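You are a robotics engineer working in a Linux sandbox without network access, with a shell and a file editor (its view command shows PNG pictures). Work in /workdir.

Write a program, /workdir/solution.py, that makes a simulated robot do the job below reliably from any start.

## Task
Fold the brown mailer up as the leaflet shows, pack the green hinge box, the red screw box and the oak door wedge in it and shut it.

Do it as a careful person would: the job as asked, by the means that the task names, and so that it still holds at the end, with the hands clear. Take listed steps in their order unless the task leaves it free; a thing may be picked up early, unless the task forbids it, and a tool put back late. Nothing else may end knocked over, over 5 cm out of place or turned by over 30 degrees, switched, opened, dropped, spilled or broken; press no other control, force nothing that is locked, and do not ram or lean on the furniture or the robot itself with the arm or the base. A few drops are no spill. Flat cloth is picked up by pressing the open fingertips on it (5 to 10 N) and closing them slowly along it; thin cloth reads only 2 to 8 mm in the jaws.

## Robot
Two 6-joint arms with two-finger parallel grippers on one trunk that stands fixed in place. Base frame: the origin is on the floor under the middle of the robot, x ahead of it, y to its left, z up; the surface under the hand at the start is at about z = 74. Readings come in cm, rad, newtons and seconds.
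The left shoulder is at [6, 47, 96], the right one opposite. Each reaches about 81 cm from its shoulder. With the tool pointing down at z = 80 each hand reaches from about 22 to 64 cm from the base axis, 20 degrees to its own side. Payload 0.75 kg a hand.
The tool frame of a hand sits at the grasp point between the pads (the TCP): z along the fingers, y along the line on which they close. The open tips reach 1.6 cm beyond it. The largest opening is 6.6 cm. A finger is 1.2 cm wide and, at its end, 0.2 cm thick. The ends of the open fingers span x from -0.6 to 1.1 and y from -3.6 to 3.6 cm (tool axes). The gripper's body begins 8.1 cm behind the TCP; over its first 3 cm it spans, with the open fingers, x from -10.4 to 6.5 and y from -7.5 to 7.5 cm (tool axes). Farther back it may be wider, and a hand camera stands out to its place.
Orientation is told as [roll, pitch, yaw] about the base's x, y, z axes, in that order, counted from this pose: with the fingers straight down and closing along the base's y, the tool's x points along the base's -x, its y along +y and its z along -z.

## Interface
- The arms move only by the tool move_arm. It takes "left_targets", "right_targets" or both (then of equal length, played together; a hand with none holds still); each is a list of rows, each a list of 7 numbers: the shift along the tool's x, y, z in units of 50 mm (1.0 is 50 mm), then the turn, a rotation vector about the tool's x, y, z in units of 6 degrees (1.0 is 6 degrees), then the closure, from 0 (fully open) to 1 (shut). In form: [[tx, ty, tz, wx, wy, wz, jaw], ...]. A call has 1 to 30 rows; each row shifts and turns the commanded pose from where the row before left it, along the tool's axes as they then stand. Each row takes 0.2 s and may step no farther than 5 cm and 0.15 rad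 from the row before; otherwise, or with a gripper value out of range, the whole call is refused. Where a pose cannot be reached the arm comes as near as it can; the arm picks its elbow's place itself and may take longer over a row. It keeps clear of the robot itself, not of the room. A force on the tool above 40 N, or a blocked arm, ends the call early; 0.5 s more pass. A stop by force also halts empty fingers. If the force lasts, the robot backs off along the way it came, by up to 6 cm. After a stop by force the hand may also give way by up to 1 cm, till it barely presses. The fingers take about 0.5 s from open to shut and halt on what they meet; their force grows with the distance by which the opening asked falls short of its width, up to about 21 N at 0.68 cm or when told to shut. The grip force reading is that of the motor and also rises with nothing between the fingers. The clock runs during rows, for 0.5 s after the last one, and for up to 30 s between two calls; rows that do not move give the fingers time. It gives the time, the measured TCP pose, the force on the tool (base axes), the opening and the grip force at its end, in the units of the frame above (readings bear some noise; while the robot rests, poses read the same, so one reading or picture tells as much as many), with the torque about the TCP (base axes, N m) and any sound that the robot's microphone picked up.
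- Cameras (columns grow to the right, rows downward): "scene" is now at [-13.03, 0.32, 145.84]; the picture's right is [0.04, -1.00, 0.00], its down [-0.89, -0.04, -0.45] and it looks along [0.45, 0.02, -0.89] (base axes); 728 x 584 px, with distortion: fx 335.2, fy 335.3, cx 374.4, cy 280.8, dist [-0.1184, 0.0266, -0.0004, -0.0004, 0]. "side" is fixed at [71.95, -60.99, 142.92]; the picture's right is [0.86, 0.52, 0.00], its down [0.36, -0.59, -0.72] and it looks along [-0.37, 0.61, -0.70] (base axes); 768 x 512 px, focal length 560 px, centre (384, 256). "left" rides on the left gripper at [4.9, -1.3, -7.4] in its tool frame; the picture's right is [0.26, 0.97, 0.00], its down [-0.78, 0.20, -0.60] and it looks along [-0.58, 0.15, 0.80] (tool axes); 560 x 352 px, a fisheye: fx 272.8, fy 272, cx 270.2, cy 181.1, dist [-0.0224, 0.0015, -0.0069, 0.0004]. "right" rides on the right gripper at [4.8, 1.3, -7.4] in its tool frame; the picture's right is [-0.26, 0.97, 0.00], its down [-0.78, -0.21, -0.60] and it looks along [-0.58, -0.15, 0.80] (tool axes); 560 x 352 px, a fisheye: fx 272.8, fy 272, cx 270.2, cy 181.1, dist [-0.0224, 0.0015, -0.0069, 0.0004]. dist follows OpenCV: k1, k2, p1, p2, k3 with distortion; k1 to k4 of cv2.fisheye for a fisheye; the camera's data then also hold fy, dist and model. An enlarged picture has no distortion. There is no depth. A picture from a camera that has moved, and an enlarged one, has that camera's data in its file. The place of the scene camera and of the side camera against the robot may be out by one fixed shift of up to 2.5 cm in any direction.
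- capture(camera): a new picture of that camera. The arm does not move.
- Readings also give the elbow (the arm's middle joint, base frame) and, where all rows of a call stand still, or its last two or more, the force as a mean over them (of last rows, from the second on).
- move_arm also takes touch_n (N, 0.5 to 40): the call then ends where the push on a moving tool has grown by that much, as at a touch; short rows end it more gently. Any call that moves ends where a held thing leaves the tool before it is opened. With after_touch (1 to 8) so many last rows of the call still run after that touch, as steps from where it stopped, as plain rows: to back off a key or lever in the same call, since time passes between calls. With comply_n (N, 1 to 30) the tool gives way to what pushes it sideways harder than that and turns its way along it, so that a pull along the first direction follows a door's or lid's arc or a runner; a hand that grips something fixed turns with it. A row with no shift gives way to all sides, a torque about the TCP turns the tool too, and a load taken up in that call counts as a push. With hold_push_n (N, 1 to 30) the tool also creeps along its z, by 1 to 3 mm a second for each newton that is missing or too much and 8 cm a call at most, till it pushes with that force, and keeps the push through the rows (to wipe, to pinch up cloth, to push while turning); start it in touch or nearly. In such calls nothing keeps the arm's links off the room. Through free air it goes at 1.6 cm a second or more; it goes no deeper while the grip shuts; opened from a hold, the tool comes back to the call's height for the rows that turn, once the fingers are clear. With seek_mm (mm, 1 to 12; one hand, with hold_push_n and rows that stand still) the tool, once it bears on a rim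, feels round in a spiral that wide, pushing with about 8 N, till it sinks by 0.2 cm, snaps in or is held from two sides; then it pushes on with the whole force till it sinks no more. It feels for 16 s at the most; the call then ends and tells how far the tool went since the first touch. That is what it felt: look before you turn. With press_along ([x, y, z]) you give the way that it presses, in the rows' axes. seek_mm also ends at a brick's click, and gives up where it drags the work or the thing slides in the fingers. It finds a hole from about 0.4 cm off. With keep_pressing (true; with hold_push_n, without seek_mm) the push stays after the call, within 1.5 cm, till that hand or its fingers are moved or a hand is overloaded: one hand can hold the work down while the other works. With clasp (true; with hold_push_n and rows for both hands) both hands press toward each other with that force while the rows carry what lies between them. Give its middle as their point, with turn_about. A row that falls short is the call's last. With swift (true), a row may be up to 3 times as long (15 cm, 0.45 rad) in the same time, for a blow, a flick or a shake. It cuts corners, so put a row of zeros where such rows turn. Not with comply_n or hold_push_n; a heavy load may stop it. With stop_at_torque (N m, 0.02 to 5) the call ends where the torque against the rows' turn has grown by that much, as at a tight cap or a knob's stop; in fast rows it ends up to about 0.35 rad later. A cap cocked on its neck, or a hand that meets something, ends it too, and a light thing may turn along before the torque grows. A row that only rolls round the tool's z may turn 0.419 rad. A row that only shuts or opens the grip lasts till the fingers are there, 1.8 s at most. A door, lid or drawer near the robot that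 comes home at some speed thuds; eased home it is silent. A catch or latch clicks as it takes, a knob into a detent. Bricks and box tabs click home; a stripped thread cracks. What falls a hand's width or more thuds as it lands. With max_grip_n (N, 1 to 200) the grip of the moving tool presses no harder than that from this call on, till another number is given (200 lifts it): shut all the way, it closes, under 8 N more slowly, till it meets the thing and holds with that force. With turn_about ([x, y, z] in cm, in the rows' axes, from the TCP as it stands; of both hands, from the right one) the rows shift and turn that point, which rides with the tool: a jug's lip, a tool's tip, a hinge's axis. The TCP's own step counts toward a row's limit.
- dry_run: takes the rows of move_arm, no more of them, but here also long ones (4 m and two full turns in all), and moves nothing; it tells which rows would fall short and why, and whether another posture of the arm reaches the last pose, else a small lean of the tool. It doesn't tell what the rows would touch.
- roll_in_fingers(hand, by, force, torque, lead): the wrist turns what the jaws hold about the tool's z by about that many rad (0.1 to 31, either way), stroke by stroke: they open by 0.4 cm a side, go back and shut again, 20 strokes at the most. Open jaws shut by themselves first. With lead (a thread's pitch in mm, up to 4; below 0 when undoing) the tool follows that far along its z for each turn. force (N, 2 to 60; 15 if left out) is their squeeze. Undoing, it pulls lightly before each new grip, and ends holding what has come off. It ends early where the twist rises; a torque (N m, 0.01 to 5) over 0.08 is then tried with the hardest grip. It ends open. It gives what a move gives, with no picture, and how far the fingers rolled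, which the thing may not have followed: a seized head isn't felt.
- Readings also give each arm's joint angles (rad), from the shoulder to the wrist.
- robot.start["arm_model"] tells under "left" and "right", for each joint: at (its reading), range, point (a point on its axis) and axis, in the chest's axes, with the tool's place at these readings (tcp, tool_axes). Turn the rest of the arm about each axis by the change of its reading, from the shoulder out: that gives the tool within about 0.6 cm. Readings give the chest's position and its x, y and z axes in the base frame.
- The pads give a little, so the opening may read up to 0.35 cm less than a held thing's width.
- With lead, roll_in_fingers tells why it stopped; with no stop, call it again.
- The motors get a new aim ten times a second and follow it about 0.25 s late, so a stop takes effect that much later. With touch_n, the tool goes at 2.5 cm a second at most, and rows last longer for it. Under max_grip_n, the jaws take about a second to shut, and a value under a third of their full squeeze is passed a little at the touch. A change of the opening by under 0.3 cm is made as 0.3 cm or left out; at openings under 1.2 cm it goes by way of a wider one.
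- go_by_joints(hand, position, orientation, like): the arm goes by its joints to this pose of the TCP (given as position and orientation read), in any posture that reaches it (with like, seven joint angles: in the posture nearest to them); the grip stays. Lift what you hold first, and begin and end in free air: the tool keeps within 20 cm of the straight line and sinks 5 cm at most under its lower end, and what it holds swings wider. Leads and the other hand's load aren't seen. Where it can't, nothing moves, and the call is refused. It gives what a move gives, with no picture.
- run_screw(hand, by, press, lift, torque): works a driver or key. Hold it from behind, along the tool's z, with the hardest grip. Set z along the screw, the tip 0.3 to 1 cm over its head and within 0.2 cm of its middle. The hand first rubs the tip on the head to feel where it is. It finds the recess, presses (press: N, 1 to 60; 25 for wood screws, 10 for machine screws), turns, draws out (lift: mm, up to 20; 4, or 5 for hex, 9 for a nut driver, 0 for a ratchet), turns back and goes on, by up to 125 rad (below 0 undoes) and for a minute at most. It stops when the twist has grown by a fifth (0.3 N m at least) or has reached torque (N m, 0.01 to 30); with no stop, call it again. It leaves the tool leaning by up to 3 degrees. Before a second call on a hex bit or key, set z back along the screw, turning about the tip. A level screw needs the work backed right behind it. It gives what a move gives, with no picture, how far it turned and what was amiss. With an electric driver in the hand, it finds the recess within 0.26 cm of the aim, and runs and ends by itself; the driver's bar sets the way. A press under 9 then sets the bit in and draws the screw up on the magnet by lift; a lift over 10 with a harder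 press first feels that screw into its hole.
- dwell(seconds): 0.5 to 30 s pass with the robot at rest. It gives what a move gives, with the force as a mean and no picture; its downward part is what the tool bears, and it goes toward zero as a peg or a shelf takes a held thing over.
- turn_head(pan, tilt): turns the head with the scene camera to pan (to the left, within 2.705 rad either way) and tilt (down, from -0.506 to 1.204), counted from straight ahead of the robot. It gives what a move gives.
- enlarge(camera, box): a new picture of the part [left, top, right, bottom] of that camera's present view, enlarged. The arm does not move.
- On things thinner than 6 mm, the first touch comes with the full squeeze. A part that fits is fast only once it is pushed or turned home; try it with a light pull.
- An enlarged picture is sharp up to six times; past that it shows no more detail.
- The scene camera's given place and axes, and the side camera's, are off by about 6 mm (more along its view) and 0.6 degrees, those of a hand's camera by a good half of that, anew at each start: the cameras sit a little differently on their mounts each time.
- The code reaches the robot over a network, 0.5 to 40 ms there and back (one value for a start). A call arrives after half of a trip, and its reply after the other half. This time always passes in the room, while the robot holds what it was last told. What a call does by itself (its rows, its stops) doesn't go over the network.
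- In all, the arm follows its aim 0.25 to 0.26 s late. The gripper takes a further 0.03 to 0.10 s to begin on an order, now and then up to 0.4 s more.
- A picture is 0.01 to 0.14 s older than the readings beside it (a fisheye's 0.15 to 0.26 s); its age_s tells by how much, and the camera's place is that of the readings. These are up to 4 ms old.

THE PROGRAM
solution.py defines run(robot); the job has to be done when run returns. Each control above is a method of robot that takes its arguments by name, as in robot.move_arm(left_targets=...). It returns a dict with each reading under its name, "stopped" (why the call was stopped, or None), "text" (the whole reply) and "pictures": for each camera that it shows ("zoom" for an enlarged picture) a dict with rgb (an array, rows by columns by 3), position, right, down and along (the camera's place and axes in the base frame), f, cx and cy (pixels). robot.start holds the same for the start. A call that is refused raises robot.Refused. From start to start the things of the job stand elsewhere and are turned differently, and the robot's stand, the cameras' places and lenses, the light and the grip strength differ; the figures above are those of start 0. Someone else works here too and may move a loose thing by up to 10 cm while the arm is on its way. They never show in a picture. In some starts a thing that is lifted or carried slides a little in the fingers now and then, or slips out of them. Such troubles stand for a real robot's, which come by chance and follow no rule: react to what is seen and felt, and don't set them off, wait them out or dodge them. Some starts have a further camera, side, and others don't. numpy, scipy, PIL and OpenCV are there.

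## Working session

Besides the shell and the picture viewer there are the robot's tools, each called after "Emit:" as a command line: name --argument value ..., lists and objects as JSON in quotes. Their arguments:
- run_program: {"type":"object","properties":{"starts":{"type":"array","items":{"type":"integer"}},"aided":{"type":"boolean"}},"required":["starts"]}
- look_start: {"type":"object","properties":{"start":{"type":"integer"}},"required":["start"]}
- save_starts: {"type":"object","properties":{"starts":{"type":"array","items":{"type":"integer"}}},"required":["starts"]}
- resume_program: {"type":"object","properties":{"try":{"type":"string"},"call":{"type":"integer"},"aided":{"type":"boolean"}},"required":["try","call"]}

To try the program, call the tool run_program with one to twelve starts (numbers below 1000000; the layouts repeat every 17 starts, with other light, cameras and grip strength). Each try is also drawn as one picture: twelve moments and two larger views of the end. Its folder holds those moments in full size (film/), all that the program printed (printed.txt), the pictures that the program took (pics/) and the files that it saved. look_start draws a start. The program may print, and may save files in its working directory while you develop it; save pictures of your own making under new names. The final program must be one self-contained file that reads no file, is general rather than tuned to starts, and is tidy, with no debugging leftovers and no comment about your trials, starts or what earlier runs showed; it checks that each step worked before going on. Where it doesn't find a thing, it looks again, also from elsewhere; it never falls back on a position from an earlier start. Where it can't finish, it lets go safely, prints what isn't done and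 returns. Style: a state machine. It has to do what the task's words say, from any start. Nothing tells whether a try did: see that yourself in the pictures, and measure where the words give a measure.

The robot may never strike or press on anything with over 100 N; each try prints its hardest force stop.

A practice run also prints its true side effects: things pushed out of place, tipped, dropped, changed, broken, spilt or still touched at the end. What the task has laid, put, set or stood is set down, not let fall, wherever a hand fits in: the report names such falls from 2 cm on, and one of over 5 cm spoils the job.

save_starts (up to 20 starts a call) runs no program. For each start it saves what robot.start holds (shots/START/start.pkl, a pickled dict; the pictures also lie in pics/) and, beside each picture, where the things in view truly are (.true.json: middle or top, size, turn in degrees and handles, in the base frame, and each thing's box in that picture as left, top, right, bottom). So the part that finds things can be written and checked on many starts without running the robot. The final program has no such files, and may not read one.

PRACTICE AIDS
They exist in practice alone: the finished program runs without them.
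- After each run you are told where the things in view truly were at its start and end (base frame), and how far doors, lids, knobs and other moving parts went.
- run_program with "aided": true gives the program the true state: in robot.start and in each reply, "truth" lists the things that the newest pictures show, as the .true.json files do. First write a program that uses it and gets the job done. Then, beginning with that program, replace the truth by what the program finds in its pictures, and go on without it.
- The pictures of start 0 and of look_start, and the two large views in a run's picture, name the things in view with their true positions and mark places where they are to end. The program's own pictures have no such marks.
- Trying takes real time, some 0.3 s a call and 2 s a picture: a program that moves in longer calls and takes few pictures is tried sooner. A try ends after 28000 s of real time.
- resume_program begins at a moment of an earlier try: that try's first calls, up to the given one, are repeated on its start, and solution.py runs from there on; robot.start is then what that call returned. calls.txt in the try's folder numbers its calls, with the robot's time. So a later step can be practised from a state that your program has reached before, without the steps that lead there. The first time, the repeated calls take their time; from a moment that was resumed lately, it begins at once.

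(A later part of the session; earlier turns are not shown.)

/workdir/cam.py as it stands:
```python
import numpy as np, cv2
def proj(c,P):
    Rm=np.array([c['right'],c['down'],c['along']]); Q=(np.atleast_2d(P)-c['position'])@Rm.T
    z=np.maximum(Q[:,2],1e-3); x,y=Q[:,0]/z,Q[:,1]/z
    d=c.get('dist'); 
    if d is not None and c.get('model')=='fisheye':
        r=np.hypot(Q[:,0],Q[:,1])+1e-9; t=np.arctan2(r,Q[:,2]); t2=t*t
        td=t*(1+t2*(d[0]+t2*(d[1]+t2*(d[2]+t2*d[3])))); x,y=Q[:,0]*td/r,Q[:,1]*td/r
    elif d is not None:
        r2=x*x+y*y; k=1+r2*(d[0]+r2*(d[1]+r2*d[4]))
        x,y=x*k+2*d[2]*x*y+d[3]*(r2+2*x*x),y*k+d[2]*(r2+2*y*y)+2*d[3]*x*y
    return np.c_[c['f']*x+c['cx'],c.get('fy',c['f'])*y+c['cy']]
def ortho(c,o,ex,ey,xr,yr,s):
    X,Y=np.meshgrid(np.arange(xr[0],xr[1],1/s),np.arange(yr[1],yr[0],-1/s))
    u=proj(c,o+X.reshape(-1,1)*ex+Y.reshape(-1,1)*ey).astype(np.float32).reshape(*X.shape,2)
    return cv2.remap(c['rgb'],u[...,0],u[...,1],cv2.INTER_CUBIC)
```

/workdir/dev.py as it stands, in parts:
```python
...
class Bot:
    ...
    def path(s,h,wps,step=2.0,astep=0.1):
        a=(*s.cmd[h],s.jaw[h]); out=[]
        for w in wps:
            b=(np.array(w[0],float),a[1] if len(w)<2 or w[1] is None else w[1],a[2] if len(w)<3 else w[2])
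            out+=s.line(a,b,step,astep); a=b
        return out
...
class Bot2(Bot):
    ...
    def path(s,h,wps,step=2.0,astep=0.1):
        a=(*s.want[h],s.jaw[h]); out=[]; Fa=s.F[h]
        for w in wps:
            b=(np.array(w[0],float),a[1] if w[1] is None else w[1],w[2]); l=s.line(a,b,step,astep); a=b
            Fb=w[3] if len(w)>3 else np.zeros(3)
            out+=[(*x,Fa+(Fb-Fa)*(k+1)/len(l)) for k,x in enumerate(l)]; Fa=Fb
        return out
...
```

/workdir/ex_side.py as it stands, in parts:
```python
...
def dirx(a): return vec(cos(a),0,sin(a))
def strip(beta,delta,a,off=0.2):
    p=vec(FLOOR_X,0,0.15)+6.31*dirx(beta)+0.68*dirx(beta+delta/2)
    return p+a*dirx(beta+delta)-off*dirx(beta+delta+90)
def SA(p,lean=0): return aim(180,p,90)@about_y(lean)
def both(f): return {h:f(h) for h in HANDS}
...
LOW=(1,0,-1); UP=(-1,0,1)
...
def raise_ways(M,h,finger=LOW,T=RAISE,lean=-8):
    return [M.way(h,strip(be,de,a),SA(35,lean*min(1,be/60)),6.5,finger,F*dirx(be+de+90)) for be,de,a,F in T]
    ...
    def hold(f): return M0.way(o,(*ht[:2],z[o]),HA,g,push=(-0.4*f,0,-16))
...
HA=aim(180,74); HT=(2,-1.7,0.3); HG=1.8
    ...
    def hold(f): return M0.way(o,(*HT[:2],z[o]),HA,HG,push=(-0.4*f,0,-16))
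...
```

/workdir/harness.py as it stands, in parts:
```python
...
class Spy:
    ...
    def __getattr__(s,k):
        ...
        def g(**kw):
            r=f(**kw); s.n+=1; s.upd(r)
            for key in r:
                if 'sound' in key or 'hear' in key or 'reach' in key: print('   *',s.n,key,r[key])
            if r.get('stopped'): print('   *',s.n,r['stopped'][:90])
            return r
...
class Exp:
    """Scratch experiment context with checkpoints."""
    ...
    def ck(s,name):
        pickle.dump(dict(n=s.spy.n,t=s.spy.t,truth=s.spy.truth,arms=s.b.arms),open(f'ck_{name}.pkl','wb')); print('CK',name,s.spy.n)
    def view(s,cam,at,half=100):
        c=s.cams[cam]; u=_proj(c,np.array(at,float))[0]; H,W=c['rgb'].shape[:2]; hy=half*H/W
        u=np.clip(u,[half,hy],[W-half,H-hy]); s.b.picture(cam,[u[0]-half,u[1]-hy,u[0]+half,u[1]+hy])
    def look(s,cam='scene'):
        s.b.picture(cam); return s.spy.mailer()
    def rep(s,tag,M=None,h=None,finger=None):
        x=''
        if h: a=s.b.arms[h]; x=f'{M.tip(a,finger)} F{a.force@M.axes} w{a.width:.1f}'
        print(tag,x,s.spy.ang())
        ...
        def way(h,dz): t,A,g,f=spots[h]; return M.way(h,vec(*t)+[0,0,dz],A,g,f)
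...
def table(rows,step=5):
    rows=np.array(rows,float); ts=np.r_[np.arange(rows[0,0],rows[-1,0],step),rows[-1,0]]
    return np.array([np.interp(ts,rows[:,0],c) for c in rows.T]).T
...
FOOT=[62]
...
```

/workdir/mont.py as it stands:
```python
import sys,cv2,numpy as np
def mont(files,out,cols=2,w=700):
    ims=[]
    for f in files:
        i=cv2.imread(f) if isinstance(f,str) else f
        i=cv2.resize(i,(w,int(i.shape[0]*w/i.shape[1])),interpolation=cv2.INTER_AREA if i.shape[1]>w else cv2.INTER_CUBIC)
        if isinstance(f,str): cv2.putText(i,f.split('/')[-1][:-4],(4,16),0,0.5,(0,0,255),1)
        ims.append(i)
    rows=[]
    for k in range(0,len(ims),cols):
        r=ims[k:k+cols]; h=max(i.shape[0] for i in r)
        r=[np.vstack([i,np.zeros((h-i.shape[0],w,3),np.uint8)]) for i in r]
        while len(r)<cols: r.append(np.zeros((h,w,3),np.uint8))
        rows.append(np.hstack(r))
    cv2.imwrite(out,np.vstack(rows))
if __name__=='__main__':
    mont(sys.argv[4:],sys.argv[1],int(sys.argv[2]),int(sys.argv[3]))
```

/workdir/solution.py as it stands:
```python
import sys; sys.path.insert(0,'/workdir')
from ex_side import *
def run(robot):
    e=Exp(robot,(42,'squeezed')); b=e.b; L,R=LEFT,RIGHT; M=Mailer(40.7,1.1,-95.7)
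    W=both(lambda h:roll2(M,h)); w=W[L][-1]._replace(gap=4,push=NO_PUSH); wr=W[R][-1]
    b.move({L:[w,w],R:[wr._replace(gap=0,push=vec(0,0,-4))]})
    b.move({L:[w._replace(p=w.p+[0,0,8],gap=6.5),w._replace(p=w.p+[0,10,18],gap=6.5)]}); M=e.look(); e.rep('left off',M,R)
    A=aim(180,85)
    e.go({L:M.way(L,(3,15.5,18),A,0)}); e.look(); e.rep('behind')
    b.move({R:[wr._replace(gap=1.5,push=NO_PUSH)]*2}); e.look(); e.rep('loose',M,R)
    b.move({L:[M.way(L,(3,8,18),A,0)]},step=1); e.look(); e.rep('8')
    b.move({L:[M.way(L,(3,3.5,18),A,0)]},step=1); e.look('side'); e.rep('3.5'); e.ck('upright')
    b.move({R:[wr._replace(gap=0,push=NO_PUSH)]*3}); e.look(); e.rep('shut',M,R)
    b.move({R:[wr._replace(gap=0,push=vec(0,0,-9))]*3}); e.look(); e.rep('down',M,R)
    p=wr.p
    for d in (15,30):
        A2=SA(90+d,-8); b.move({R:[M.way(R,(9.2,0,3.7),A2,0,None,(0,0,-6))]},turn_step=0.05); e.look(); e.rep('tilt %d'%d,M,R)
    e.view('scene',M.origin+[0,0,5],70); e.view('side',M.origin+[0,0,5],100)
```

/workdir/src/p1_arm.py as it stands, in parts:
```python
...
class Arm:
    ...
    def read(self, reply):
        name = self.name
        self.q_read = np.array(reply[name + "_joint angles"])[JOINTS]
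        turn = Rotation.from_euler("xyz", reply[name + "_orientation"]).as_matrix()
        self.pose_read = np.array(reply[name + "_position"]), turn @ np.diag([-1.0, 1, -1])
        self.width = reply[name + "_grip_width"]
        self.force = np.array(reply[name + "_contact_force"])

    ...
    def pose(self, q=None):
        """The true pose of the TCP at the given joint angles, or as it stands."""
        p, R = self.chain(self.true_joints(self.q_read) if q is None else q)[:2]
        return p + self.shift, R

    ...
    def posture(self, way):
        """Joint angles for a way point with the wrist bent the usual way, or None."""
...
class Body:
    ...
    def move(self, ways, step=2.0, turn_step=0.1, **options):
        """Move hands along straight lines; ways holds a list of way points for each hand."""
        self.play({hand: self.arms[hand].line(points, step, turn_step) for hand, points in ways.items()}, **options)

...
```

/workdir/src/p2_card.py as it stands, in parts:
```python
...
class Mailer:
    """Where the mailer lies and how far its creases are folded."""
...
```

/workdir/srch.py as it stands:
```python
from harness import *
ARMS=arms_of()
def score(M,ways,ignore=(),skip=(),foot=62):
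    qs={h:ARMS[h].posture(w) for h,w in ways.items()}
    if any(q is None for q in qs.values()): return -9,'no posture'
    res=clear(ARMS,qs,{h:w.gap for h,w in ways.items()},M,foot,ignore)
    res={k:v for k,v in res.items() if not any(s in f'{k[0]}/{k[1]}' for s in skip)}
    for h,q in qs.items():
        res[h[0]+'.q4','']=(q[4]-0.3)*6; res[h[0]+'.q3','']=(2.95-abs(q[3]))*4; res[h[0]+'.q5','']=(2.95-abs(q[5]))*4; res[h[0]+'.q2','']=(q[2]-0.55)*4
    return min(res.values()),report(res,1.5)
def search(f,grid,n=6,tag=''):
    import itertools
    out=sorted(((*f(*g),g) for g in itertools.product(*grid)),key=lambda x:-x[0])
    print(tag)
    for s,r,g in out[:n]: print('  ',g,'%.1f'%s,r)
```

```bash
cd /workdir; cat > t1.py <<'E'
from srch import *
M=Mailer(40.7,1.1,-95.7,{'back wall':82,'lid':-10,'front wall':83})
for az in (150,170,190):
  for p in (20,35,50,65):
    print(az,p,score(M,{LEFT:M.way(LEFT,(4,13,18),aim(az,p),0)},foot=66), score(M,{LEFT:M.way(LEFT,(4,4,18),aim(az,p),0)},foot=66)[0])
E
python3 t1.py
```

```text
150 20 (np.float64(-0.1315774648138106), 'l.finger/TK=-0.1 l.finger/lid=1.1 l.cube/lW=1.2') 1.7122919016137725
150 35 (np.float64(-0.032319694971541524), 'l.finger/TK=-0.0 l.q4/=1.2') 0.44031119817236786
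150 50 (np.float64(-0.04066658114858622), 'l.finger/TK=-0.0') 1.4838618189718131
150 65 (np.float64(-0.09863587535028423), 'l.finger/TK=-0.1 l.q2/=0.7') 3.0299495649751247
170 20 (np.float64(0.03981031368131316), 'l.finger/TK=0.0 l.cube/lW=0.7 l.finger/lid=1.3') 3.0215753985086824
170 35 (np.float64(-0.09092300553902447), 'l.finger/TK=-0.1') 2.7878547448928845
170 50 (np.float64(0.006464756566815555), 'l.finger/TK=0.0 l.q2/=1.4') 3.1961555230008347
170 65 (np.float64(-0.8341798571781363), 'l.q2/=-0.8 l.finger/TK=0.1') 2.595047700748779
190 20 (np.float64(0.17644435637497755), 'l.finger/TK=0.2 l.q2/=0.6') 2.794093914262888
190 35 (np.float64(0.04614762682188184), 'l.finger/TK=0.0 l.q2/=0.0') 2.8595157553165502
190 50 (-9, 'no posture') 2.5678839544331202
190 65 (-9, 'no posture') 1.8400800842055274
```

```bash
cd /workdir; python3 - <<'E'
s=open('solution.py').read()
s=s.replace("A=aim(180,85)","A=aim(170,40); FOOT[0]=66").replace("e.go({L:M.way(L,(3,15.5,18),A,0)})","e.go({L:M.way(L,(5,15,18),A,0)})").replace("(3,8,18)","(5,8,18)").replace("(3,3.5,18)","(5,3.5,18)")
open('solution.py','w').write(s)
E
```

```text
(no output)
```

Emit:
resume_program --try "042_start6" --call 245 --aided true

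```text
start 6: the program crashed; ended at 420 s after 17 calls; force stops 0; side effects: hp mailer right side is still touched; hp mailer right inner is still touched; hp mailer flap is still touched; picture: runs/044_start6/film.png
truly, at the start (base frame, cm): brown mailer middle [32.4, -5.9, 74.1], turned -98.0 degrees; green hinge box middle [24.9, 40.8, 74.9], turned -17.0 degrees; brown mailer inside top [32.8, -5.9, 74.3], turned -98.0 degrees; red screw box middle [28.6, -34.8, 74.9], turned -167.0 degrees; oak door wedge middle [42.0, -30.8, 74.9], turned 155.0 degrees; brown mailer right back ear middle [39.4, -18.7, 74.1], turned to 0.0 degrees (shut 90.0, open 0.0); brown mailer right lid wing middle [48.3, -18.9, 74.1], turned to 0.0 degrees (shut 90.0, open 0.0); brown mailer right wall top middle [30.2, -22.0, 74.1], turned to 0.0 degrees (shut 90.0, open 0.0); brown mailer left outer wall middle [34.1, 6.7, 74.1], turned to -0.0 degrees (shut 90.0, open 0.0); brown mailer right inner wall middle [29.7, -25.4, 74.1], turned to 0.0 degrees (shut 90.0, open 0.0); brown mailer left wall top middle [34.6, 10.2, 74.1], turned to 0.0 degrees (shut 90.0, open 0.0); brown mailer right outer wall middle [30.7, -18.5, 74.1], turned to -0.0 degrees (shut 90.0, open 0.0); brown mailer left inner wall middle [35.0, 13.6, 74.1], turned to 0.0 degrees (shut 90.0, open 0.0); brown mailer left back ear middle [42.6, 4.6, 74.1], turned to 0.0 degrees (shut 90.0, open 0.0); brown mailer left front ear middle [25.4, 6.9, 74.1], turned to -0.0 degrees (shut 90.0, open 0.0); brown mailer back wall middle [41.1, -7.1, 74.1], turned to -0.0 degrees (shut 90.0, open 0.0)
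truly, at the end (base frame, cm): brown mailer middle [40.9, 1.3, 75.4], turned -88.0 degrees; green hinge box middle [24.9, 40.8, 74.9], turned -17.0 degrees; brown mailer inside top [41.3, 1.3, 75.5], turned -88.0 degrees; red screw box middle [28.6, -34.8, 74.9], turned -167.0 degrees; oak door wedge middle [42.0, -30.8, 74.9], turned 155.0 degrees; brown mailer right wall top middle [41.2, -7.0, 83.0], turned to 60.8 degrees (shut 90.0, open 0.0); brown mailer right inner wall middle [41.2, -7.1, 80.0], turned to 118.8 degrees (shut 90.0, open 0.0); brown mailer right outer wall middle [41.3, -7.8, 79.7], turned to 90.4 degrees (shut 90.0, open 0.0); brown mailer right back ear middle [44.4, -7.4, 79.6], turned to 89.9 degrees (shut 90.0, open 0.0); brown mailer right front ear middle [37.7, -7.6, 79.8], turned to 89.9 degrees (shut 90.0, open 0.0); brown mailer tuck flap middle [43.8, 3.9, 95.0], turned to 3.5 degrees (shut 90.0, open 0.0); brown mailer right lid wing middle [46.0, -7.7, 88.4], turned to 0.1 degrees (shut 90.0, open 0.0); brown mailer lid middle [45.5, 3.0, 87.0], turned to 11.0 degrees (shut 90.0, open 0.0); brown mailer left lid wing middle [44.8, 13.6, 85.6], turned to 6.8 degrees (shut 90.0, open 0.0); brown mailer back wall middle [46.5, 1.9, 78.5], turned to 89.5 degrees (shut 90.0, open 0.0); brown mailer front wall middle [34.8, 1.4, 78.4], turned to 82.9 degrees (shut 90.0, open 0.0)
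truly, parts that move: brown mailer right back ear turns from 90 (shut) to 0 (open) degrees: 0 at the start, 0 to 91.5 on the way, 89.9 at the end; brown mailer right lid wing turns from 90 (shut) to 0 (open) degrees: 0 at the start, 0 to 0.1 on the way, 0.1 at the end; brown mailer right wall top turns from 90 (shut) to 0 (open) degrees: 0 at the start, 0 to 60.8 on the way, 60.8 at the end; brown mailer left outer wall turns from 90 (shut) to 0 (open) degrees: -0 at the start, -0 to 90.4 on the way, 88.3 at the end; brown mailer right inner wall turns from 90 (shut) to 0 (open) degrees: 0 at the start, 0 to 119.7 on the way, 118.8 at the end; brown mailer left wall top turns from 90 (shut) to 0 (open) degrees: 0 at the start, 0 to 61.4 on the way, 50.9 at the end; brown mailer right outer wall turns from 90 (shut) to 0 (open) degrees: -0 at the start, -0 to 90.5 on the way, 90.4 at the end; brown mailer left inner wall turns from 90 (shut) to 0 (open) degrees: 0 at the start, 0 to 118.2 on the way, 70.7 at the end
left off [9.05 0.37 4.07] F[-0.91  0.    1.  ] w0.8 B=82 F=83 TK~-4 lBE~89 lFE~89 lI=71 lO~88 lT~51 lW=16 lid=-10 rBE=90 rFE=90 rI=119 rO=90 rT=60 |[40.7, 1.1, 74.2] -96 t0
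behind  B=82 F=83 lBE~89 lFE~89 lI~71 lO~88 lT~51 lW=16 lid=-10 rBE=90 rFE=90 rI=119 rO=90 rT=60 |[40.7, 1.0, 74.2] -97 t0
loose [9.12 0.37 4.05] F[-0.67  0.63  0.4 ] w1.5 B=82 F=83 lBE~89 lFE~89 lI~71 lO~88 lT~51 lW=16 lid=-10 rBE=89 rFE=89 rI=110 rO=90 rT=56 |[40.7, 0.8, 74.2] -96 t0
8  B=83 F=83 TK=5 lBE~89 lFE~89 lI~71 lO~88 lT~51 lW=16 lid=-8 rBE=92 rFE=91 rI=113 rO=90 rT=56 |[38.9, 0.9, 74.4] -86 t2
3.5  B=90 F=83 TK=2 lBE~89 lFE~89 lI~71 lO~88 lT~51 lW=13 lid=-2 rBE=90 rFE=90 rI=116 rO=90 rT=58 |[37.9, 1.0, 74.2] -80 t1
CK upright 256
shut [8.86 0.1  4.13] F[ 0.97 -1.5   0.1 ] w0.8 B=90 F=83 TK=3 lBE~89 lFE~89 lI~71 lO~88 lT~51 lW=7 lid=10 rBE=90 rFE=90 rI=119 rO=90 rT=61 |[39.8, 1.4, 74.3] -93 t1
down [8.95 0.17 4.05] F[-1.11  1.89 19.5 ] w0.8 B=90 F=83 TK=3 lBE~89 lFE~89 lI~71 lO~88 lT~51 lW=6 lid=12 rBE=90 rFE=90 rI=119 rO=90 rT=61 |[39.8, 1.3, 74.2] -94 t0
tilt 15 [8.3  2.03 6.39] F[15.73 -4.02 23.1 ] w1.1 B=90 F=83 TK=4 lBE~89 lFE~89 lI~71 lO~88 lT~51 lW=7 lid=11 rBE=90 rFE=90 rI=119 rO=90 rT=61 |[40.9, 1.3, 75.4] -88 t7
Traceback (most recent call last):
  File "solution.py", line 17, in run
    A2=SA(90+d,-8); b.move({R:[M.way(R,(9.2,0,3.7),A2,0,None,(0,0,-6))]},turn_step=0.05); e.look(); e.rep('tilt %d'%d,M,R)
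                    ~~~~~~^^^^^^^^^^^^^^^^^^^^^^^^^^^^^^^^^^^^^^^^^^^^^^^^^^^^^^^^^^^^^^
  File "/workdir/src/p1_arm.py", line 189, in move
    self.play({hand: self.arms[hand].line(points, step, turn_step) for hand, points in ways.items()}, **options)
                     ~~~~~~~~~~~~~~~~~~~~^^^^^^^^^^^^^^^^^^^^^^^^^
  File "/workdir/src/p1_arm.py", line 107, in line
    raise Trouble(f"the {self.name} hand cannot reach {np.round(way.p)}")
S.Trouble: the right hand cannot reach [40. -7. 79.]
```

```bash
cd /workdir
cat >> ex_side.py <<'E'
ROLL3=table([ # step, beta, delta, a, free, fx, fz, less
 (0,34,15,3,3,0,0,0),(4,60,22,3,3,1.5,0.5,0),(8,86,40,3,1.5,2.5,-1.5,0),(11,88,70,2.8,0.4,2,-4,0),(14,88,100,2.8,0,0,-6,0),(18,88,135,3,0,0,-8,0.1),(22,89,165,3.4,0,0,-8,0.2),(24,90,180,3.8,0,0,-8,0.1)],1)
def roll3(M,h,lean=-8,T=ROLL3):
    out=[]
    for k,be,de,a,free,fx,fz,less in T:
        U=strip(be,de,a,0.15); Lo=vec(FLOOR_X,0,0.15)+(6.31-a)*dirx(be)-(0.15+free)*dirx(be+90); d=U-Lo; p=np.degrees(np.arctan2(-d[0],d[2]))
        p=max(p,35); g=min(6.5,np.linalg.norm(d))
        out.append(M.way(h,U+less/2*vec(sin(p),0,-cos(p)),SA(p,lean*min(1,k/8)),g-less,UP,(-fx,0,fz)))
    return out
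E
cat runs/041_start6/solution.py runs/041_start6/printed.txt | cut -c1-200
cat > solution.py <<'E'
import sys; sys.path.insert(0,'/workdir')
from ex_side import *
def run(robot):
    e=Exp(robot,(40,'sides')); b=e.b; L,R=LEFT,RIGHT; M=Mailer(40.9,1.1,-95.7); FOOT[0]=66
    home={h:Way(*b.arms[h].pose(b.arms[h].q),b.arms[h].gap,NO_PUSH) for h in HANDS}
    A=aim(170,40)
    e.go({L:M.way(L,(5,15,18),A,0),R:M.way(R,(2,-1.7,9),HA,HG)}); e.hold(M,R,HT,HA,HG,14)
    b.move({L:[M.way(L,(5,2,17),A,0)]},step=1); b.robot.dwell(seconds=5); e.look('side'); e.rep('pushed')
    b.move({L:[M.way(L,(5,14,18),A,0),M.way(L,(18,14,20),A,0)]},step=0.7); e.look('side'); e.rep('let')
    b.move({R:[M.way(R,HT,HA,HG),M.way(R,(2,-1.7,10),HA,HG)]}); M=e.look()
    e.go(both(lambda h:M.way(h,(23,0,5),SA(35),6.5,LOW))); M=e.look(); e.rep('ready'); e.ck('ready')
    W=both(lambda h:raise_ways(M,h,T=table([(25,15,4.0,0),(35,20,3.2,1),(60,22,3,1.5),(80,36,3,2)],8)))
    b.move(W,step=0.8,turn_step=0.06); e.look(); e.rep('raised',M,R,LOW)
    W=both(lambda h:roll3(M,h)); 
    b.move({h:[W[h][8]._replace(push=NO_PUSH)] for h in HANDS},step=0.8,turn_step=0.06)
    for a,c in ((8,12),(12,15),(15,19),(19,23),(23,25)):
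        b.move({h:W[h][a:c] for h in HANDS},step=0.8,turn_step=0.06); e.look(); e.rep(ROLL3[c-1,1:3],M,R,UP)
    b.move({h:[W[h][-1]._replace(gap=0)]*3 for h in HANDS}); e.view('scene',M.origin+[0,0,5],70); e.rep('squeeze',M,R,UP)
    b.robot.dwell(seconds=4); e.rep('dwelt',M,R,UP); e.ck('squeezed')
    b.move({h:[W[h][-1]._replace(gap=3,push=NO_PUSH)]*3 for h in HANDS}); e.view('scene',M.origin+[0,0,5],70); e.rep('open',M,R,UP)
E
tail -25 runs/040_start6/solution.py
```

```text
import sys; sys.path.insert(0,'/workdir')
from ex_side import *
def run(robot):
    e=Exp(robot,(40,'up')); b=e.b; L,R=LEFT,RIGHT; M=Mailer(40.9,1.1,-95.5)
    W=both(lambda h:roll_ways(M,h))
    for a,c in ((0,12),(12,16),(16,19),(19,22)):
        b.move({h:W[h][a:c] for h in HANDS},step=0.8,turn_step=0.06); e.view('scene',M.origin+[0,0,5],100); e.rep(c,M,R,UP)
    b.move({h:[W[h][-1]._replace(gap=0)]*3 for h in HANDS}); e.view('scene',M.origin+[0,0,5],100); e.rep('squeeze',M,R,UP)
    b.robot.dwell(seconds=8); e.rep('dwelt',M,R,UP); e.ck('squeezed')
    b.move({h:[W[h][-1]._replace(gap=3,push=NO_PUSH)]*3 for h in HANDS}); e.view('scene',M.origin+[0,0,5],100); e.rep('open',M,R,UP)
    b.robot.dwell(seconds=3); e.rep('dwelt',M,R,UP)
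12 [6.25 0.15 5.17] F[ 6.26 -1.41  5.2 ] w3.7 B~78 F~84 TK~-4 lBE=98 lFE=100 lI=57 lO=91 lT=63 lW=16 lid~-10 rBE=98 rFE=100 rI=60 rO=91 rT=63 |[40.9, 1.1, 74.2] -95 t0
   * 235 stopped in row 4 (right hand): the held thing left the tool; the commanded pose is now the
16 [ 7.47 -0.85  3.36] F[-2.07  2.71  3.2 ] w2.5 B~78 F=84 TK~-4 lBE=89 lFE=89 lI=105 lO=89 lT=52 lW~16 lid~-10 rBE=89 rFE=89 rI=103 rO=89 rT=53 |[40.5, 0.9, 74.1] -96 t0
19 [ 8.07 -0.8   2.98] F[ 4.15 -4.52  5.1 ] w1.7 B~78 F=84 TK~-4 lBE=89 lFE=89 lI=113 lO=90 lT=54 lW~16 lid~-10 rBE=89 rFE=89 rI=112 rO=90 rT=54 |[40.5, 0.8, 74.1] -96 t0
22 [ 8.87 -0.65  2.83] F[ 2.76 -3.65  0.9 ] w0.8 B~78 F=84 TK~-4 lBE=90 lFE=90 lI=122 lO=90 lT=57 lW~16 lid~-10 rBE=90 rFE=90 rI=122 rO=90 rT=57 |[40.7, 0.8, 74.2] -96 t0
squeeze [ 8.87 -0.65  2.83] F[ 1.86 -1.53  1.3 ] w0.8 B~78 F=84 TK~-4 lBE=90 lFE=90 lI=122 lO=90 lT=58 lW~16 lid~-10 rBE=90 rFE=90 rI=122 rO=90 rT=57 |[40.7, 0.8, 74.2] -96 t0
dwelt [ 8.87 -0.65  2.83] F[ 1.86 -1.53  1.3 ] w0.8 B~78 F=84 TK~-4 lBE=90 lFE=90 lI=120 lO=90 lT=59 lW~16 lid~-10 rBE=90 rFE=90 rI=120 rO=90 rT=59 |[40.7, 0.8, 74.2] -96 t0
CK squeezed 244
open [ 7.46 -0.35  3.32] F[-2.48 -0.34 -3.2 ] w3.0 B~78 F=84 TK~-4 lBE=89 lFE=89 lI=112 lO=90 lT=50 lW~16 lid~-10 rBE=89 rFE=89 rI=109 rO=89 rT=50 |[40.8, 0.8, 74.4] -96 t3
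dwelt [ 7.46 -0.35  3.32] F[-2.48 -0.34 -3.2 ] w3.0 B~78 F=84 TK~-4 lBE=89 lFE=89 lI=112 lO=90 lT=50 lW~16 lid~-10 rBE=89 rFE=89 rI=109 rO=89 rT=49 |[40.8, 0.8, 74.5] -96 t3
import sys; sys.path.insert(0,'/workdir')
from ex_side import *
def run(robot):
    e=Exp(robot,(34,'ears')); b=e.b; L,R=LEFT,RIGHT; M=e.spy.mailer()
    side_up(e,R); side_up(e,L); M=e.look()
    e.go(both(lambda h:M.way(h,(21,0,8),SA(35),5,UP))); M=e.look(); e.view('scene',M.origin+[0,0,5],130); e.rep('done'); e.ck('sides')
    T=table([(38,18,3,0),(60,35,3,2),(90,55,3,3)],6)
    W=both(lambda h:raise_ways(M,h,UP,T))
    for k in range(0,len(T),5):
        b.move({h:W[h][k:k+5] for h in HANDS},step=0.8); e.look(); e.rep(T[k:k+5][-1,:2],M,R,UP)
    e.view('scene',M.origin+[0,0,5],130); e.ck('up')
    W=both(lambda h:roll_ways(M,h))
    for k in range(0,len(W[R]),4):
        b.move({h:W[h][k:k+4] for h in HANDS},step=0.8,turn_step=0.06); e.view('scene',M.origin+[0,0,5],100); e.rep(k,M,R,UP)
```

```bash
cd /workdir; python3 - <<'E'
s=open('solution.py').read()
s=s.replace("M.way(h,(23,0,5),SA(35),6.5,LOW)","M.way(h,(21,0,8),SA(35),5,UP)")
a=s.index("    W=both(lambda h:raise_ways"); c=s.index("    for a,c in ((8,12)")
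s=s[:a]+"    W=both(lambda h:roll3(M,h))\n"+s[c:].replace("((8,12)","((0,9),(9,12)")
open('solution.py','w').write(s)
E
```

```text
(no output)
```

Emit:
resume_program --try "040_start6" --call 227 --aided true

```text
start 6: the program ran to its end; ended at 428 s after 32 calls; force stops 0; side effects: hp mailer right inner is still touched; hp mailer left inner is still touched; hp mailer lid is still touched; hp mailer right dust is still touched; hp mailer left dust is still touched; picture: runs/045_start6/film.png
truly, at the start (base frame, cm): brown mailer middle [32.4, -5.9, 74.1], turned -98.0 degrees; green hinge box middle [24.9, 40.8, 74.9], turned -17.0 degrees; brown mailer inside top [32.8, -5.9, 74.3], turned -98.0 degrees; red screw box middle [28.6, -34.8, 74.9], turned -167.0 degrees; oak door wedge middle [42.0, -30.8, 74.9], turned 155.0 degrees; brown mailer right back ear middle [39.4, -18.7, 74.1], turned to 0.0 degrees (shut 90.0, open 0.0); brown mailer right lid wing middle [48.3, -18.9, 74.1], turned to 0.0 degrees (shut 90.0, open 0.0); brown mailer right wall top middle [30.2, -22.0, 74.1], turned to 0.0 degrees (shut 90.0, open 0.0); brown mailer left outer wall middle [34.1, 6.7, 74.1], turned to -0.0 degrees (shut 90.0, open 0.0); brown mailer right inner wall middle [29.7, -25.4, 74.1], turned to 0.0 degrees (shut 90.0, open 0.0); brown mailer left wall top middle [34.6, 10.2, 74.1], turned to 0.0 degrees (shut 90.0, open 0.0); brown mailer right outer wall middle [30.7, -18.5, 74.1], turned to -0.0 degrees (shut 90.0, open 0.0); brown mailer left inner wall middle [35.0, 13.6, 74.1], turned to 0.0 degrees (shut 90.0, open 0.0); brown mailer left back ear middle [42.6, 4.6, 74.1], turned to 0.0 degrees (shut 90.0,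 open 0.0); brown mailer left front ear middle [25.4, 6.9, 74.1], turned to -0.0 degrees (shut 90.0, open 0.0); brown mailer back wall middle [41.1, -7.1, 74.1], turned to -0.0 degrees (shut 90.0, open 0.0)
truly, at the end (base frame, cm): brown mailer middle [41.0, 1.5, 74.6], turned -90.0 degrees; green hinge box middle [24.9, 40.8, 74.9], turned -17.0 degrees; brown mailer inside top [41.4, 1.5, 74.7], turned -90.0 degrees; red screw box middle [28.6, -34.8, 74.9], turned -167.0 degrees; oak door wedge middle [42.0, -30.8, 74.9], turned 155.0 degrees; brown mailer right outer wall middle [41.3, -8.1, 77.8], turned to 90.0 degrees (shut 90.0, open 0.0); brown mailer left outer wall middle [41.2, 11.1, 77.8], turned to 89.7 degrees (shut 90.0, open 0.0); brown mailer right inner wall middle [41.3, -7.4, 78.1], turned to 111.7 degrees (shut 90.0, open 0.0); brown mailer left inner wall middle [41.2, 10.3, 78.1], turned to 108.0 degrees (shut 90.0, open 0.0); brown mailer left wall top middle [41.5, 10.8, 81.0], turned to 68.1 degrees (shut 90.0, open 0.0); brown mailer right wall top middle [41.6, -7.7, 81.1], turned to 67.2 degrees (shut 90.0, open 0.0); brown mailer left front ear middle [37.8, 10.8, 78.2], turned to 89.5 degrees (shut 90.0, open 0.0); brown mailer right back ear middle [44.9, -7.7, 77.7], turned to 89.6 degrees (shut 90.0, open 0.0); brown mailer right front ear middle [37.8, -7.8, 78.2], turned to 89.5 degrees (shut 90.0, open 0.0); brown mailer left back ear middle [44.8, 10.8, 77.6], turned to 89.5 degrees (shut 90.0, open 0.0); brown mailer left lid wing middle [47.1, 12.2, 85.8], turned to 19.0 degrees (shut 90.0, open 0.0)
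truly, parts that move: brown mailer right back ear turns from 90 (shut) to 0 (open) degrees: 0 at the start, 0 to 90.9 on the way, 89.6 at the end; brown mailer right lid wing turns from 90 (shut) to 0 (open) degrees: 0 at the start, 0 to 0.1 on the way, 0.1 at the end; brown mailer right wall top turns from 90 (shut) to 0 (open) degrees: 0 at the start, -0.3 to 79.6 on the way, 67.2 at the end; brown mailer left outer wall turns from 90 (shut) to 0 (open) degrees: -0 at the start, -0 to 90.4 on the way, 89.7 at the end; brown mailer right inner wall turns from 90 (shut) to 0 (open) degrees: 0 at the start, 0 to 113.1 on the way, 111.7 at the end; brown mailer left wall top turns from 90 (shut) to 0 (open) degrees: 0 at the start, -0.4 to 79.3 on the way, 68.1 at the end; brown mailer right outer wall turns from 90 (shut) to 0 (open) degrees: -0 at the start, -0 to 90.5 on the way, 90 at the end; brown mailer left inner wall turns from 90 (shut) to 0 (open) degrees: 0 at the start, 0 to 110.9 on the way, 108 at the end
  land right (2, -1.7, 0.3) err 0.15 d 0.5 F [-5.7 -7.9 10.8]
pushed  B=80 F=84 TK=8 lBE=86 lFE=89 lI~16 lO~34 lW=16 lid=19 rBE=90 rFE=87 rI~14 rO=36 |[39.8, 1.6, 74.1] -89 t0
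let  B=82 F=84 TK~8 lBE=86 lFE=89 lI~16 lO=35 lW~16 lid=5 rBE=90 rFE=87 rI~14 rO=36 |[39.8, 1.6, 74.1] -89 t0
ready  B~82 F~84 lBE=86 lFE=89 lI=16 lO=35 lW=16 lid~5 rBE=90 rFE=87 rI=14 rO=36 |[39.8, 1.6, 74.1] -89 t0
CK ready 242
[86. 40.] [7.96 0.15 9.66] F[ 2.46 -3.13  1.5 ] w6.5 B~82 F~84 lBE=90 lFE=90 lI=25 lO=90 lT=6 lW=16 lid~5 rBE=90 rFE=90 rI=22 rO=90 rT=7 |[39.7, 1.5, 74.1] -89 t0
[88. 70.] [6.65 0.21 8.3 ] F[ 3.36 -3.05  4.8 ] w5.8 B~82 F~84 lBE=90 lFE=90 lI=42 lO=90 lT=23 lW=16 lid~5 rBE=91 rFE=91 rI=37 rO=90 rT=28 |[39.7, 1.5, 74.1] -89 t0
[ 88. 100.] [6.8  0.28 6.26] F[0.02 1.3  0.1 ] w4.5 B~82 F~84 lBE=89 lFE=89 lI=51 lO=87 lT=51 lW=16 lid~5 rBE=91 rFE=89 rI=41 rO=85 rT=67 |[39.7, 1.5, 74.1] -89 t0
[ 88. 135.] [ 7.15 -0.08  4.04] F[ 2.18 -1.73  4.6 ] w3.2 B~82 F~84 lBE=89 lFE=89 lI=72 lO=88 lT=79 lW=16 lid~5 rBE=89 rFE=89 rI=72 rO=88 rT=80 |[39.6, 1.6, 74.1] -89 t0
[ 89. 165.] [7.96 0.32 3.22] F[ 5.13 -5.17  9.2 ] w1.8 B~82 F~84 lBE=89 lFE=89 lI=91 lO=89 lT=78 lW=24 lid~5 rBE=89 rFE=89 rI=91 rO=89 rT=78 |[40.0, 1.6, 74.3] -90 t1
[ 90. 180.] [8.46 1.31 3.42] F[ 9.62 -5.83 12.6 ] w1.2 B~82 F~84 lBE=90 lFE=90 lI=111 lO=90 lT=69 lW=27 lid~5 rBE=89 rFE=89 rI=106 rO=90 rT=70 |[40.8, 1.6, 74.4] -90 t3
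squeeze [8.64 1.34 3.32] F[ 6.44 -4.69 12.9 ] w1.0 B~82 F~84 lBE=90 lFE=90 lI=111 lO=90 lT=69 lW=27 lid~5 rBE=90 rFE=90 rI=113 rO=90 rT=68 |[40.8, 1.6, 74.4] -90 t2
dwelt [8.64 1.34 3.32] F[ 6.44 -4.69 12.9 ] w1.0 B~82 F~84 lBE=90 lFE=90 lI=111 lO=90 lT=69 lW=27 lid~5 rBE=90 rFE=90 rI=113 rO=90 rT=67 |[40.9, 1.6, 74.4] -90 t2
CK squeezed 257
open [8.63 1.87 3.23] F[ 1.14  2.98 -0.9 ] w3.0 B~82 F~84 lBE=90 lFE=90 lI=108 lO=90 lT=68 lW=19 lid~5 rBE=90 rFE=90 rI=112 rO=90 rT=67 |[41.0, 1.5, 74.6] -90 t5
```

```bash
cd /workdir; tail -14 runs/045_start6/calls.txt | cut -c1-260; grep -il "click" runs/*/calls.txt runs/*/printed.txt; python3 mont.py v/a.png 2 700 $(ls runs/045*/pics/*zoom.png|tail -2)
```

```text
246 412.8 s capture
247 415.1 s move_arm
248 415.1 s capture
249 417.3 s move_arm
250 417.3 s capture
251 419.5 s move_arm
252 419.5 s capture
253 421.4 s move_arm
254 421.4 s capture
255 422.6 s move_arm
256 422.6 s enlarge
257 427.1 s dwell
258 428.3 s move_arm
259 428.3 s enlarge
```

View /workdir/v/a.png

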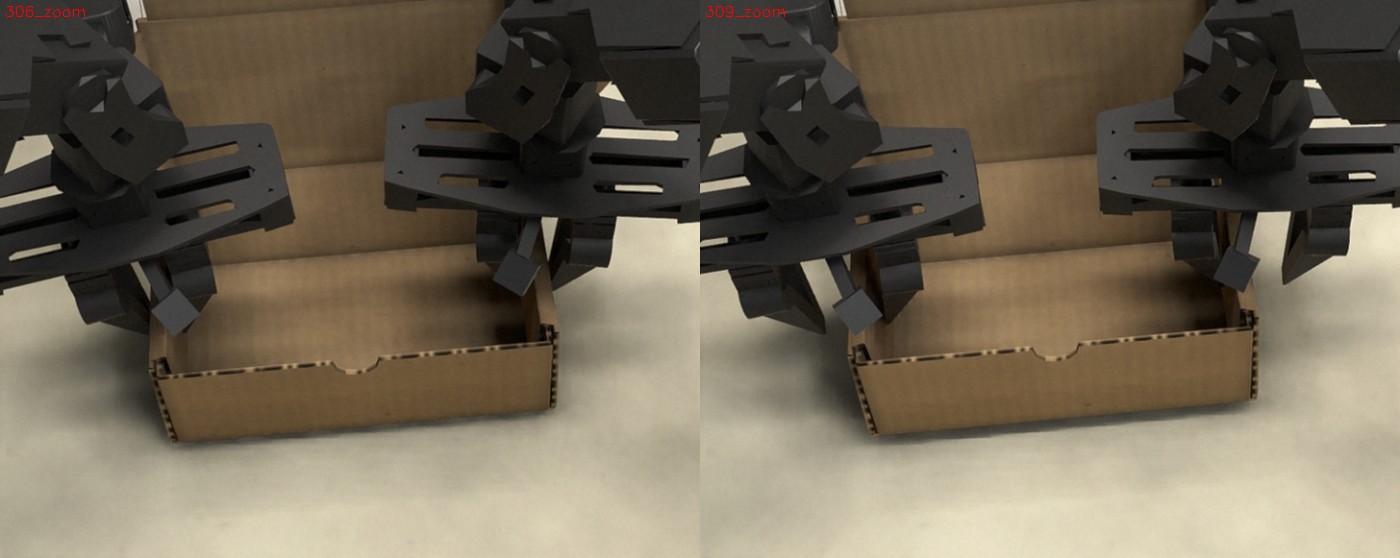

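```bash
cd /workdir; cat > t1.py <<'E'
from srch import *
from ex_side import *
f={'front wall':84,'back wall':84,'lid':3}|{f'{h} {n} ear':88 for h in HANDS for n in('front','back')}
for x in (36,39.8):
 M=Mailer(x,1.6,-89,f)
 for lean in (-15,-22,-28):
  print(x,lean)
  for k in (0,8,12,16,20,24): print('  ',k,score(M,both(lambda h:roll3(M,h,lean)[k]),ignore=('ear',),foot=66)[1])
E
python3 t1.py
```

```text
36 -15
   0 
   8 
   12 r.q4/=1.1 l.q4/=1.4
   16 l.q4/=-0.8 r.q4/=-0.8
   20 l.q4/=0.3 r.q4/=0.7 l.d405/lW=0.9 r.d405/rW=0.9
   24 l.d405/TK=0.1 r.d405/TK=0.1 r.d405/lid=0.3 r.d405/rW=0.3 l.d405/lid=0.3 l.d405/lW=0.3
36 -22
   0 
   8 l.q3/=1.2 r.q3/=1.3
   12 l.q3/=1.0 r.q3/=1.1 r.q4/=1.1 l.q4/=1.5
   16 no posture
   20 l.q4/=-0.0 r.q4/=0.2
   24 l.d405/lid=1.1 r.d405/lid=1.1 l.d405/lW=1.1 r.d405/rW=1.1 l.d405/TK=1.4 r.d405/TK=1.4
36 -28
   0 
   8 l.q3/=0.2 r.q3/=0.2
   12 l.q3/=-0.3 r.q3/=-0.2 r.q4/=1.4
   16 r.q4/=-0.7 l.q4/=-0.4 r.q5/=1.1 l.q3/=1.1
   20 l.q4/=0.1 r.q4/=0.3
   24 l.finger/F=1.1 r.finger/F=1.1
39.8 -15
   0 
   8 
   12 r.q4/=1.1 l.q4/=1.3
   16 l.q4/=-0.5 r.q4/=-0.4
   20 l.q4/=0.6 l.d405/lW=0.9 r.d405/rW=0.9 r.q4/=1.0
   24 r.d405/TK=0.1 l.d405/TK=0.1 l.d405/lid=0.3 l.d405/lW=0.3 r.d405/lid=0.3 r.d405/rW=0.3
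39.8 -22
   0 
   8 
   12 r.q4/=0.9 l.q4/=1.2
   16 no posture
   20 l.q4/=0.1 r.q4/=0.4
   24 r.d405/lid=1.1 l.d405/lid=1.1 r.d405/rW=1.1 l.d405/lW=1.1 r.d405/TK=1.4 l.d405/TK=1.4
39.8 -28
   0 
   8 l.q3/=0.7 r.q3/=0.8
   12 l.q3/=0.4 r.q3/=0.4 r.q4/=1.1 l.q4/=1.5
   16 r.q4/=-1.1 l.q4/=-0.8 l.q3/=0.4 r.q3/=1.0 r.q5/=1.5
   20 l.q4/=-0.0 r.q4/=0.2
   24 r.finger/F=1.1 l.finger/F=1.1
```

```bash
cd /workdir; cat >> ex_side.py <<'E'
ROLL4=table([ # step, beta, delta, a, pitch, lean, free, fx, fz
 (0,34,15,3,35,0,3,0,0),(4,60,22,3,35,0,3,1.5,0.5),(8,86,40,3,35,0,1.5,2.5,-1.5),(11,88,70,2.8,50,0,0.4,2,-4),(14,88,95,2.7,70,0,0,0,-6),(17,88,115,2.8,86,-5,0,0,-7),(20,88,135,3,90,-18,-0.1,0,-8),(24,89,165,3.5,90,-20,-0.2,0,-8),(26,90,180,4.2,90,-20,-0.1,0,-8)],1)
def roll4(M,h,T=ROLL4):
    out=[]
    for k,be,de,a,p,lean,free,fx,fz in T:
        U=strip(be,de,a,0.15); g=np.clip((FLOOR_X+0.15+free-U[0])/sin(p),0,6.5) if k>=8 else 6.5
        out.append(M.way(h,U,SA(p,lean),g,UP,(-fx,0,fz)))
    return out
E
cat > t1.py <<'E'
from srch import *
from ex_side import *
f={'front wall':84,'back wall':84,'lid':3}|{f'{h} {n} ear':88 for h in HANDS for n in('front','back')}
for x in (36,39.8):
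  M=Mailer(x,1.6,-89,f); W=both(lambda h:roll4(M,h)); print(x)
  for k in (0,4,8,11,13,15,17,18,20,24,26): print('  ',k,ARMS[RIGHT].posture(W[RIGHT][k]),'%.1f'%W[RIGHT][k].gap,score(M,both(lambda h:W[h][k]),ignore=('ear',),foot=66)[1])
E
python3 t1.py
```

```text
36
   0 [ 0.36  0.58  2.17  1.62  0.88 -1.09] 6.5 
   4 [ 0.47  0.51  2.13  1.62  0.83 -0.95] 6.5 
   8 [ 0.61  0.54  2.02  1.66  0.75 -0.83] 5.3 
   11 [ 0.71  0.51  1.89  1.15  0.57 -0.26] 4.2 
   13 [0.79 0.52 1.75 0.59 0.62 0.33] 3.6 r.d405/rW=1.4 l.d405/lW=1.4
   15 [0.87 0.57 1.61 0.21 0.76 0.71] 3.3 l.d405/lid=1.0 r.d405/lid=1.0 l.d405/lW=1.3 r.d405/rW=1.3 l.d405/TK=1.3 r.d405/TK=1.3
   17 [ 0.94  0.63  1.49 -0.03  0.92  0.95] 3.1 l.d405/TK=-0.1 r.d405/TK=-0.1 l.d405/lid=0.2 r.d405/lid=0.2 r.d405/rW=0.8 l.d405/lW=0.8
   18 [ 0.98  0.62  1.52 -0.14  0.87  1.04] 3.0 l.d405/TK=0.4 r.d405/TK=0.4 l.d405/lid=0.4 r.d405/lid=0.4 l.d405/lW=0.9 r.d405/rW=0.9
   20 [ 1.04  0.62  1.58 -0.37  0.81  1.26] 2.7 r.d405/TK=0.2 l.d405/TK=0.2 r.d405/lid=0.8 l.d405/lid=0.8 l.rail/right arm=1.0
   24 [ 1.05  0.64  1.62 -0.44  0.75  1.34] 1.6 r.d405/lid=0.6 l.d405/lid=0.6 r.d405/rW=0.7 l.d405/lW=0.7 r.d405/TK=0.8 l.d405/TK=0.8
   26 [ 1.04  0.65  1.64 -0.46  0.72  1.36] 0.9 r.d405/rW=0.6 r.d405/lid=0.6 l.d405/lW=0.6 l.d405/lid=0.6 r.d405/TK=1.5 l.d405/TK=1.5
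39.8
   0 [ 0.33  0.63  2.03  1.51  0.9  -0.98] 6.5 
   4 [ 0.42  0.57  1.99  1.51  0.85 -0.84] 6.5 
   8 [ 0.55  0.6   1.88  1.54  0.78 -0.72] 5.3 
   11 [ 0.65  0.57  1.75  1.05  0.64 -0.19] 4.2 
   13 [0.73 0.59 1.61 0.56 0.7  0.33] 3.6 l.d405/lW=1.4 r.d405/rW=1.4
   15 [0.81 0.64 1.47 0.21 0.84 0.66] 3.3 l.d405/lid=1.0 r.d405/lid=1.0 l.d405/lW=1.3 r.d405/rW=1.3 l.d405/TK=1.3 r.d405/TK=1.3
   17 [ 0.88  0.7   1.35 -0.02  0.98  0.88] 3.1 r.d405/TK=-0.1 l.d405/TK=-0.1 r.d405/lid=0.2 l.d405/lid=0.2 r.d405/rW=0.8 l.d405/lW=0.8
   18 [ 0.91  0.69  1.4  -0.12  0.92  0.96] 3.0 l.d405/TK=0.4 r.d405/TK=0.4 l.d405/lid=0.4 r.d405/lid=0.4 l.d405/lW=0.9 r.d405/rW=0.9
   20 [ 0.97  0.68  1.47 -0.35  0.84  1.17] 2.7 r.d405/TK=0.2 l.d405/TK=0.2 l.d405/lid=0.8 r.d405/lid=0.8 l.rail/right arm=1.0
   24 [ 0.98  0.69  1.52 -0.41  0.77  1.24] 1.6 r.d405/lid=0.6 l.d405/lid=0.6 r.d405/rW=0.7 l.d405/lW=0.7 r.d405/TK=0.8 l.d405/TK=0.8
   26 [ 0.98  0.7   1.54 -0.43  0.74  1.25] 0.9 r.d405/rW=0.6 r.d405/lid=0.6 l.d405/lW=0.6 l.d405/lid=0.6 r.d405/TK=1.5 l.d405/TK=1.5
```

```bash
cd /workdir; python3 - <<'E'
s=open('ex_side.py').read()
s=s.replace("(14,88,95,2.7,70,0,0,0,-6),(17,88,115,2.8,86,-5,0,0,-7),(20,88,135,3,90,-18,-0.1,0,-8),(24,89,165,3.5,90,-20,-0.2,0,-8),(26,90,180,4.2,90,-20,-0.1,0,-8)","(14,88,95,2.7,70,-3,0,0,-6),(17,88,115,2.8,81,-18,0,0,-7),(20,88,135,3,84,-24,-0.1,0,-8),(24,89,165,3.5,88,-25,-0.2,0,-8),(26,90,180,4.2,90,-25,-0.1,0,-8)")
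open('ex_side.py','w').write(s)
s=open('harness.py').read()
s=s.replace("            if r.get('stopped'):","            if any(w in r.get('text','').lower() for w in ('click','sound','thud','heard')): print('   * TEXT',[l for l in r['text'].split('\\n') if any(w in l.lower() for w in ('click','sound','thud','heard'))])\n            if r.get('stopped'):")
open('harness.py','w').write(s)
E
python3 t1.py | tail -12
cat > solution.py <<'E'
import sys; sys.path.insert(0,'/workdir')
from ex_side import *
def run(robot):
    e=Exp(robot,(45,'ready')); b=e.b; L,R=LEFT,RIGHT; M=Mailer(39.7,1.6,-89.2); FOOT[0]=66
    W=both(lambda h:roll4(M,h)); 
    for a,c in ((0,9),(9,12),(12,15),(15,18),(18,21),(21,25),(25,27)):
        b.move({h:W[h][a:c] for h in HANDS},step=0.8,turn_step=0.06); e.look('side'); e.look(); e.rep(ROLL4[c-1,1:3],M,R,UP)
    e.ck('rolled')
    b.move({h:[W[h][-1]._replace(gap=0.6)]*3 for h in HANDS}); e.view('scene',M.origin+[0,0,5],70); e.rep('squeeze',M,R,UP)
    b.robot.dwell(seconds=2); e.rep('dwelt',M,R,UP); e.ck('squeezed')
    b.move({h:[W[h][-1]._replace(gap=3,push=NO_PUSH)]*3 for h in HANDS}); e.view('scene',M.origin+[0,0,5],70); e.rep('open',M,R,UP)
E
```

```text
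39.8
   0 [ 0.33  0.63  2.03  1.51  0.9  -0.98] 6.5 
   4 [ 0.42  0.57  1.99  1.51  0.85 -0.84] 6.5 
   8 [ 0.55  0.6   1.88  1.54  0.78 -0.72] 5.3 
   11 [ 0.65  0.57  1.75  1.05  0.64 -0.19] 4.2 
   13 [0.74 0.58 1.64 0.54 0.65 0.34] 3.6 
   15 [0.84 0.59 1.58 0.14 0.67 0.74] 3.3 l.d405/lid=1.1 r.d405/lid=1.1 l.d405/TK=1.4 r.d405/TK=1.4
   17 [ 0.94  0.6   1.6  -0.26  0.65  1.13] 3.2 l.d405/TK=0.4 r.d405/TK=0.4
   18 [ 0.95  0.6   1.61 -0.34  0.64  1.2 ] 3.1 r.d405/TK=0.8 l.d405/TK=0.8
   20 [ 0.99  0.62  1.62 -0.5   0.63  1.36] 2.8 
   24 [ 1.    0.67  1.6  -0.56  0.68  1.4 ] 1.6 
   26 [ 1.01  0.69  1.59 -0.58  0.7   1.41] 0.9 r.finger/F=1.2 l.finger/F=1.2
```

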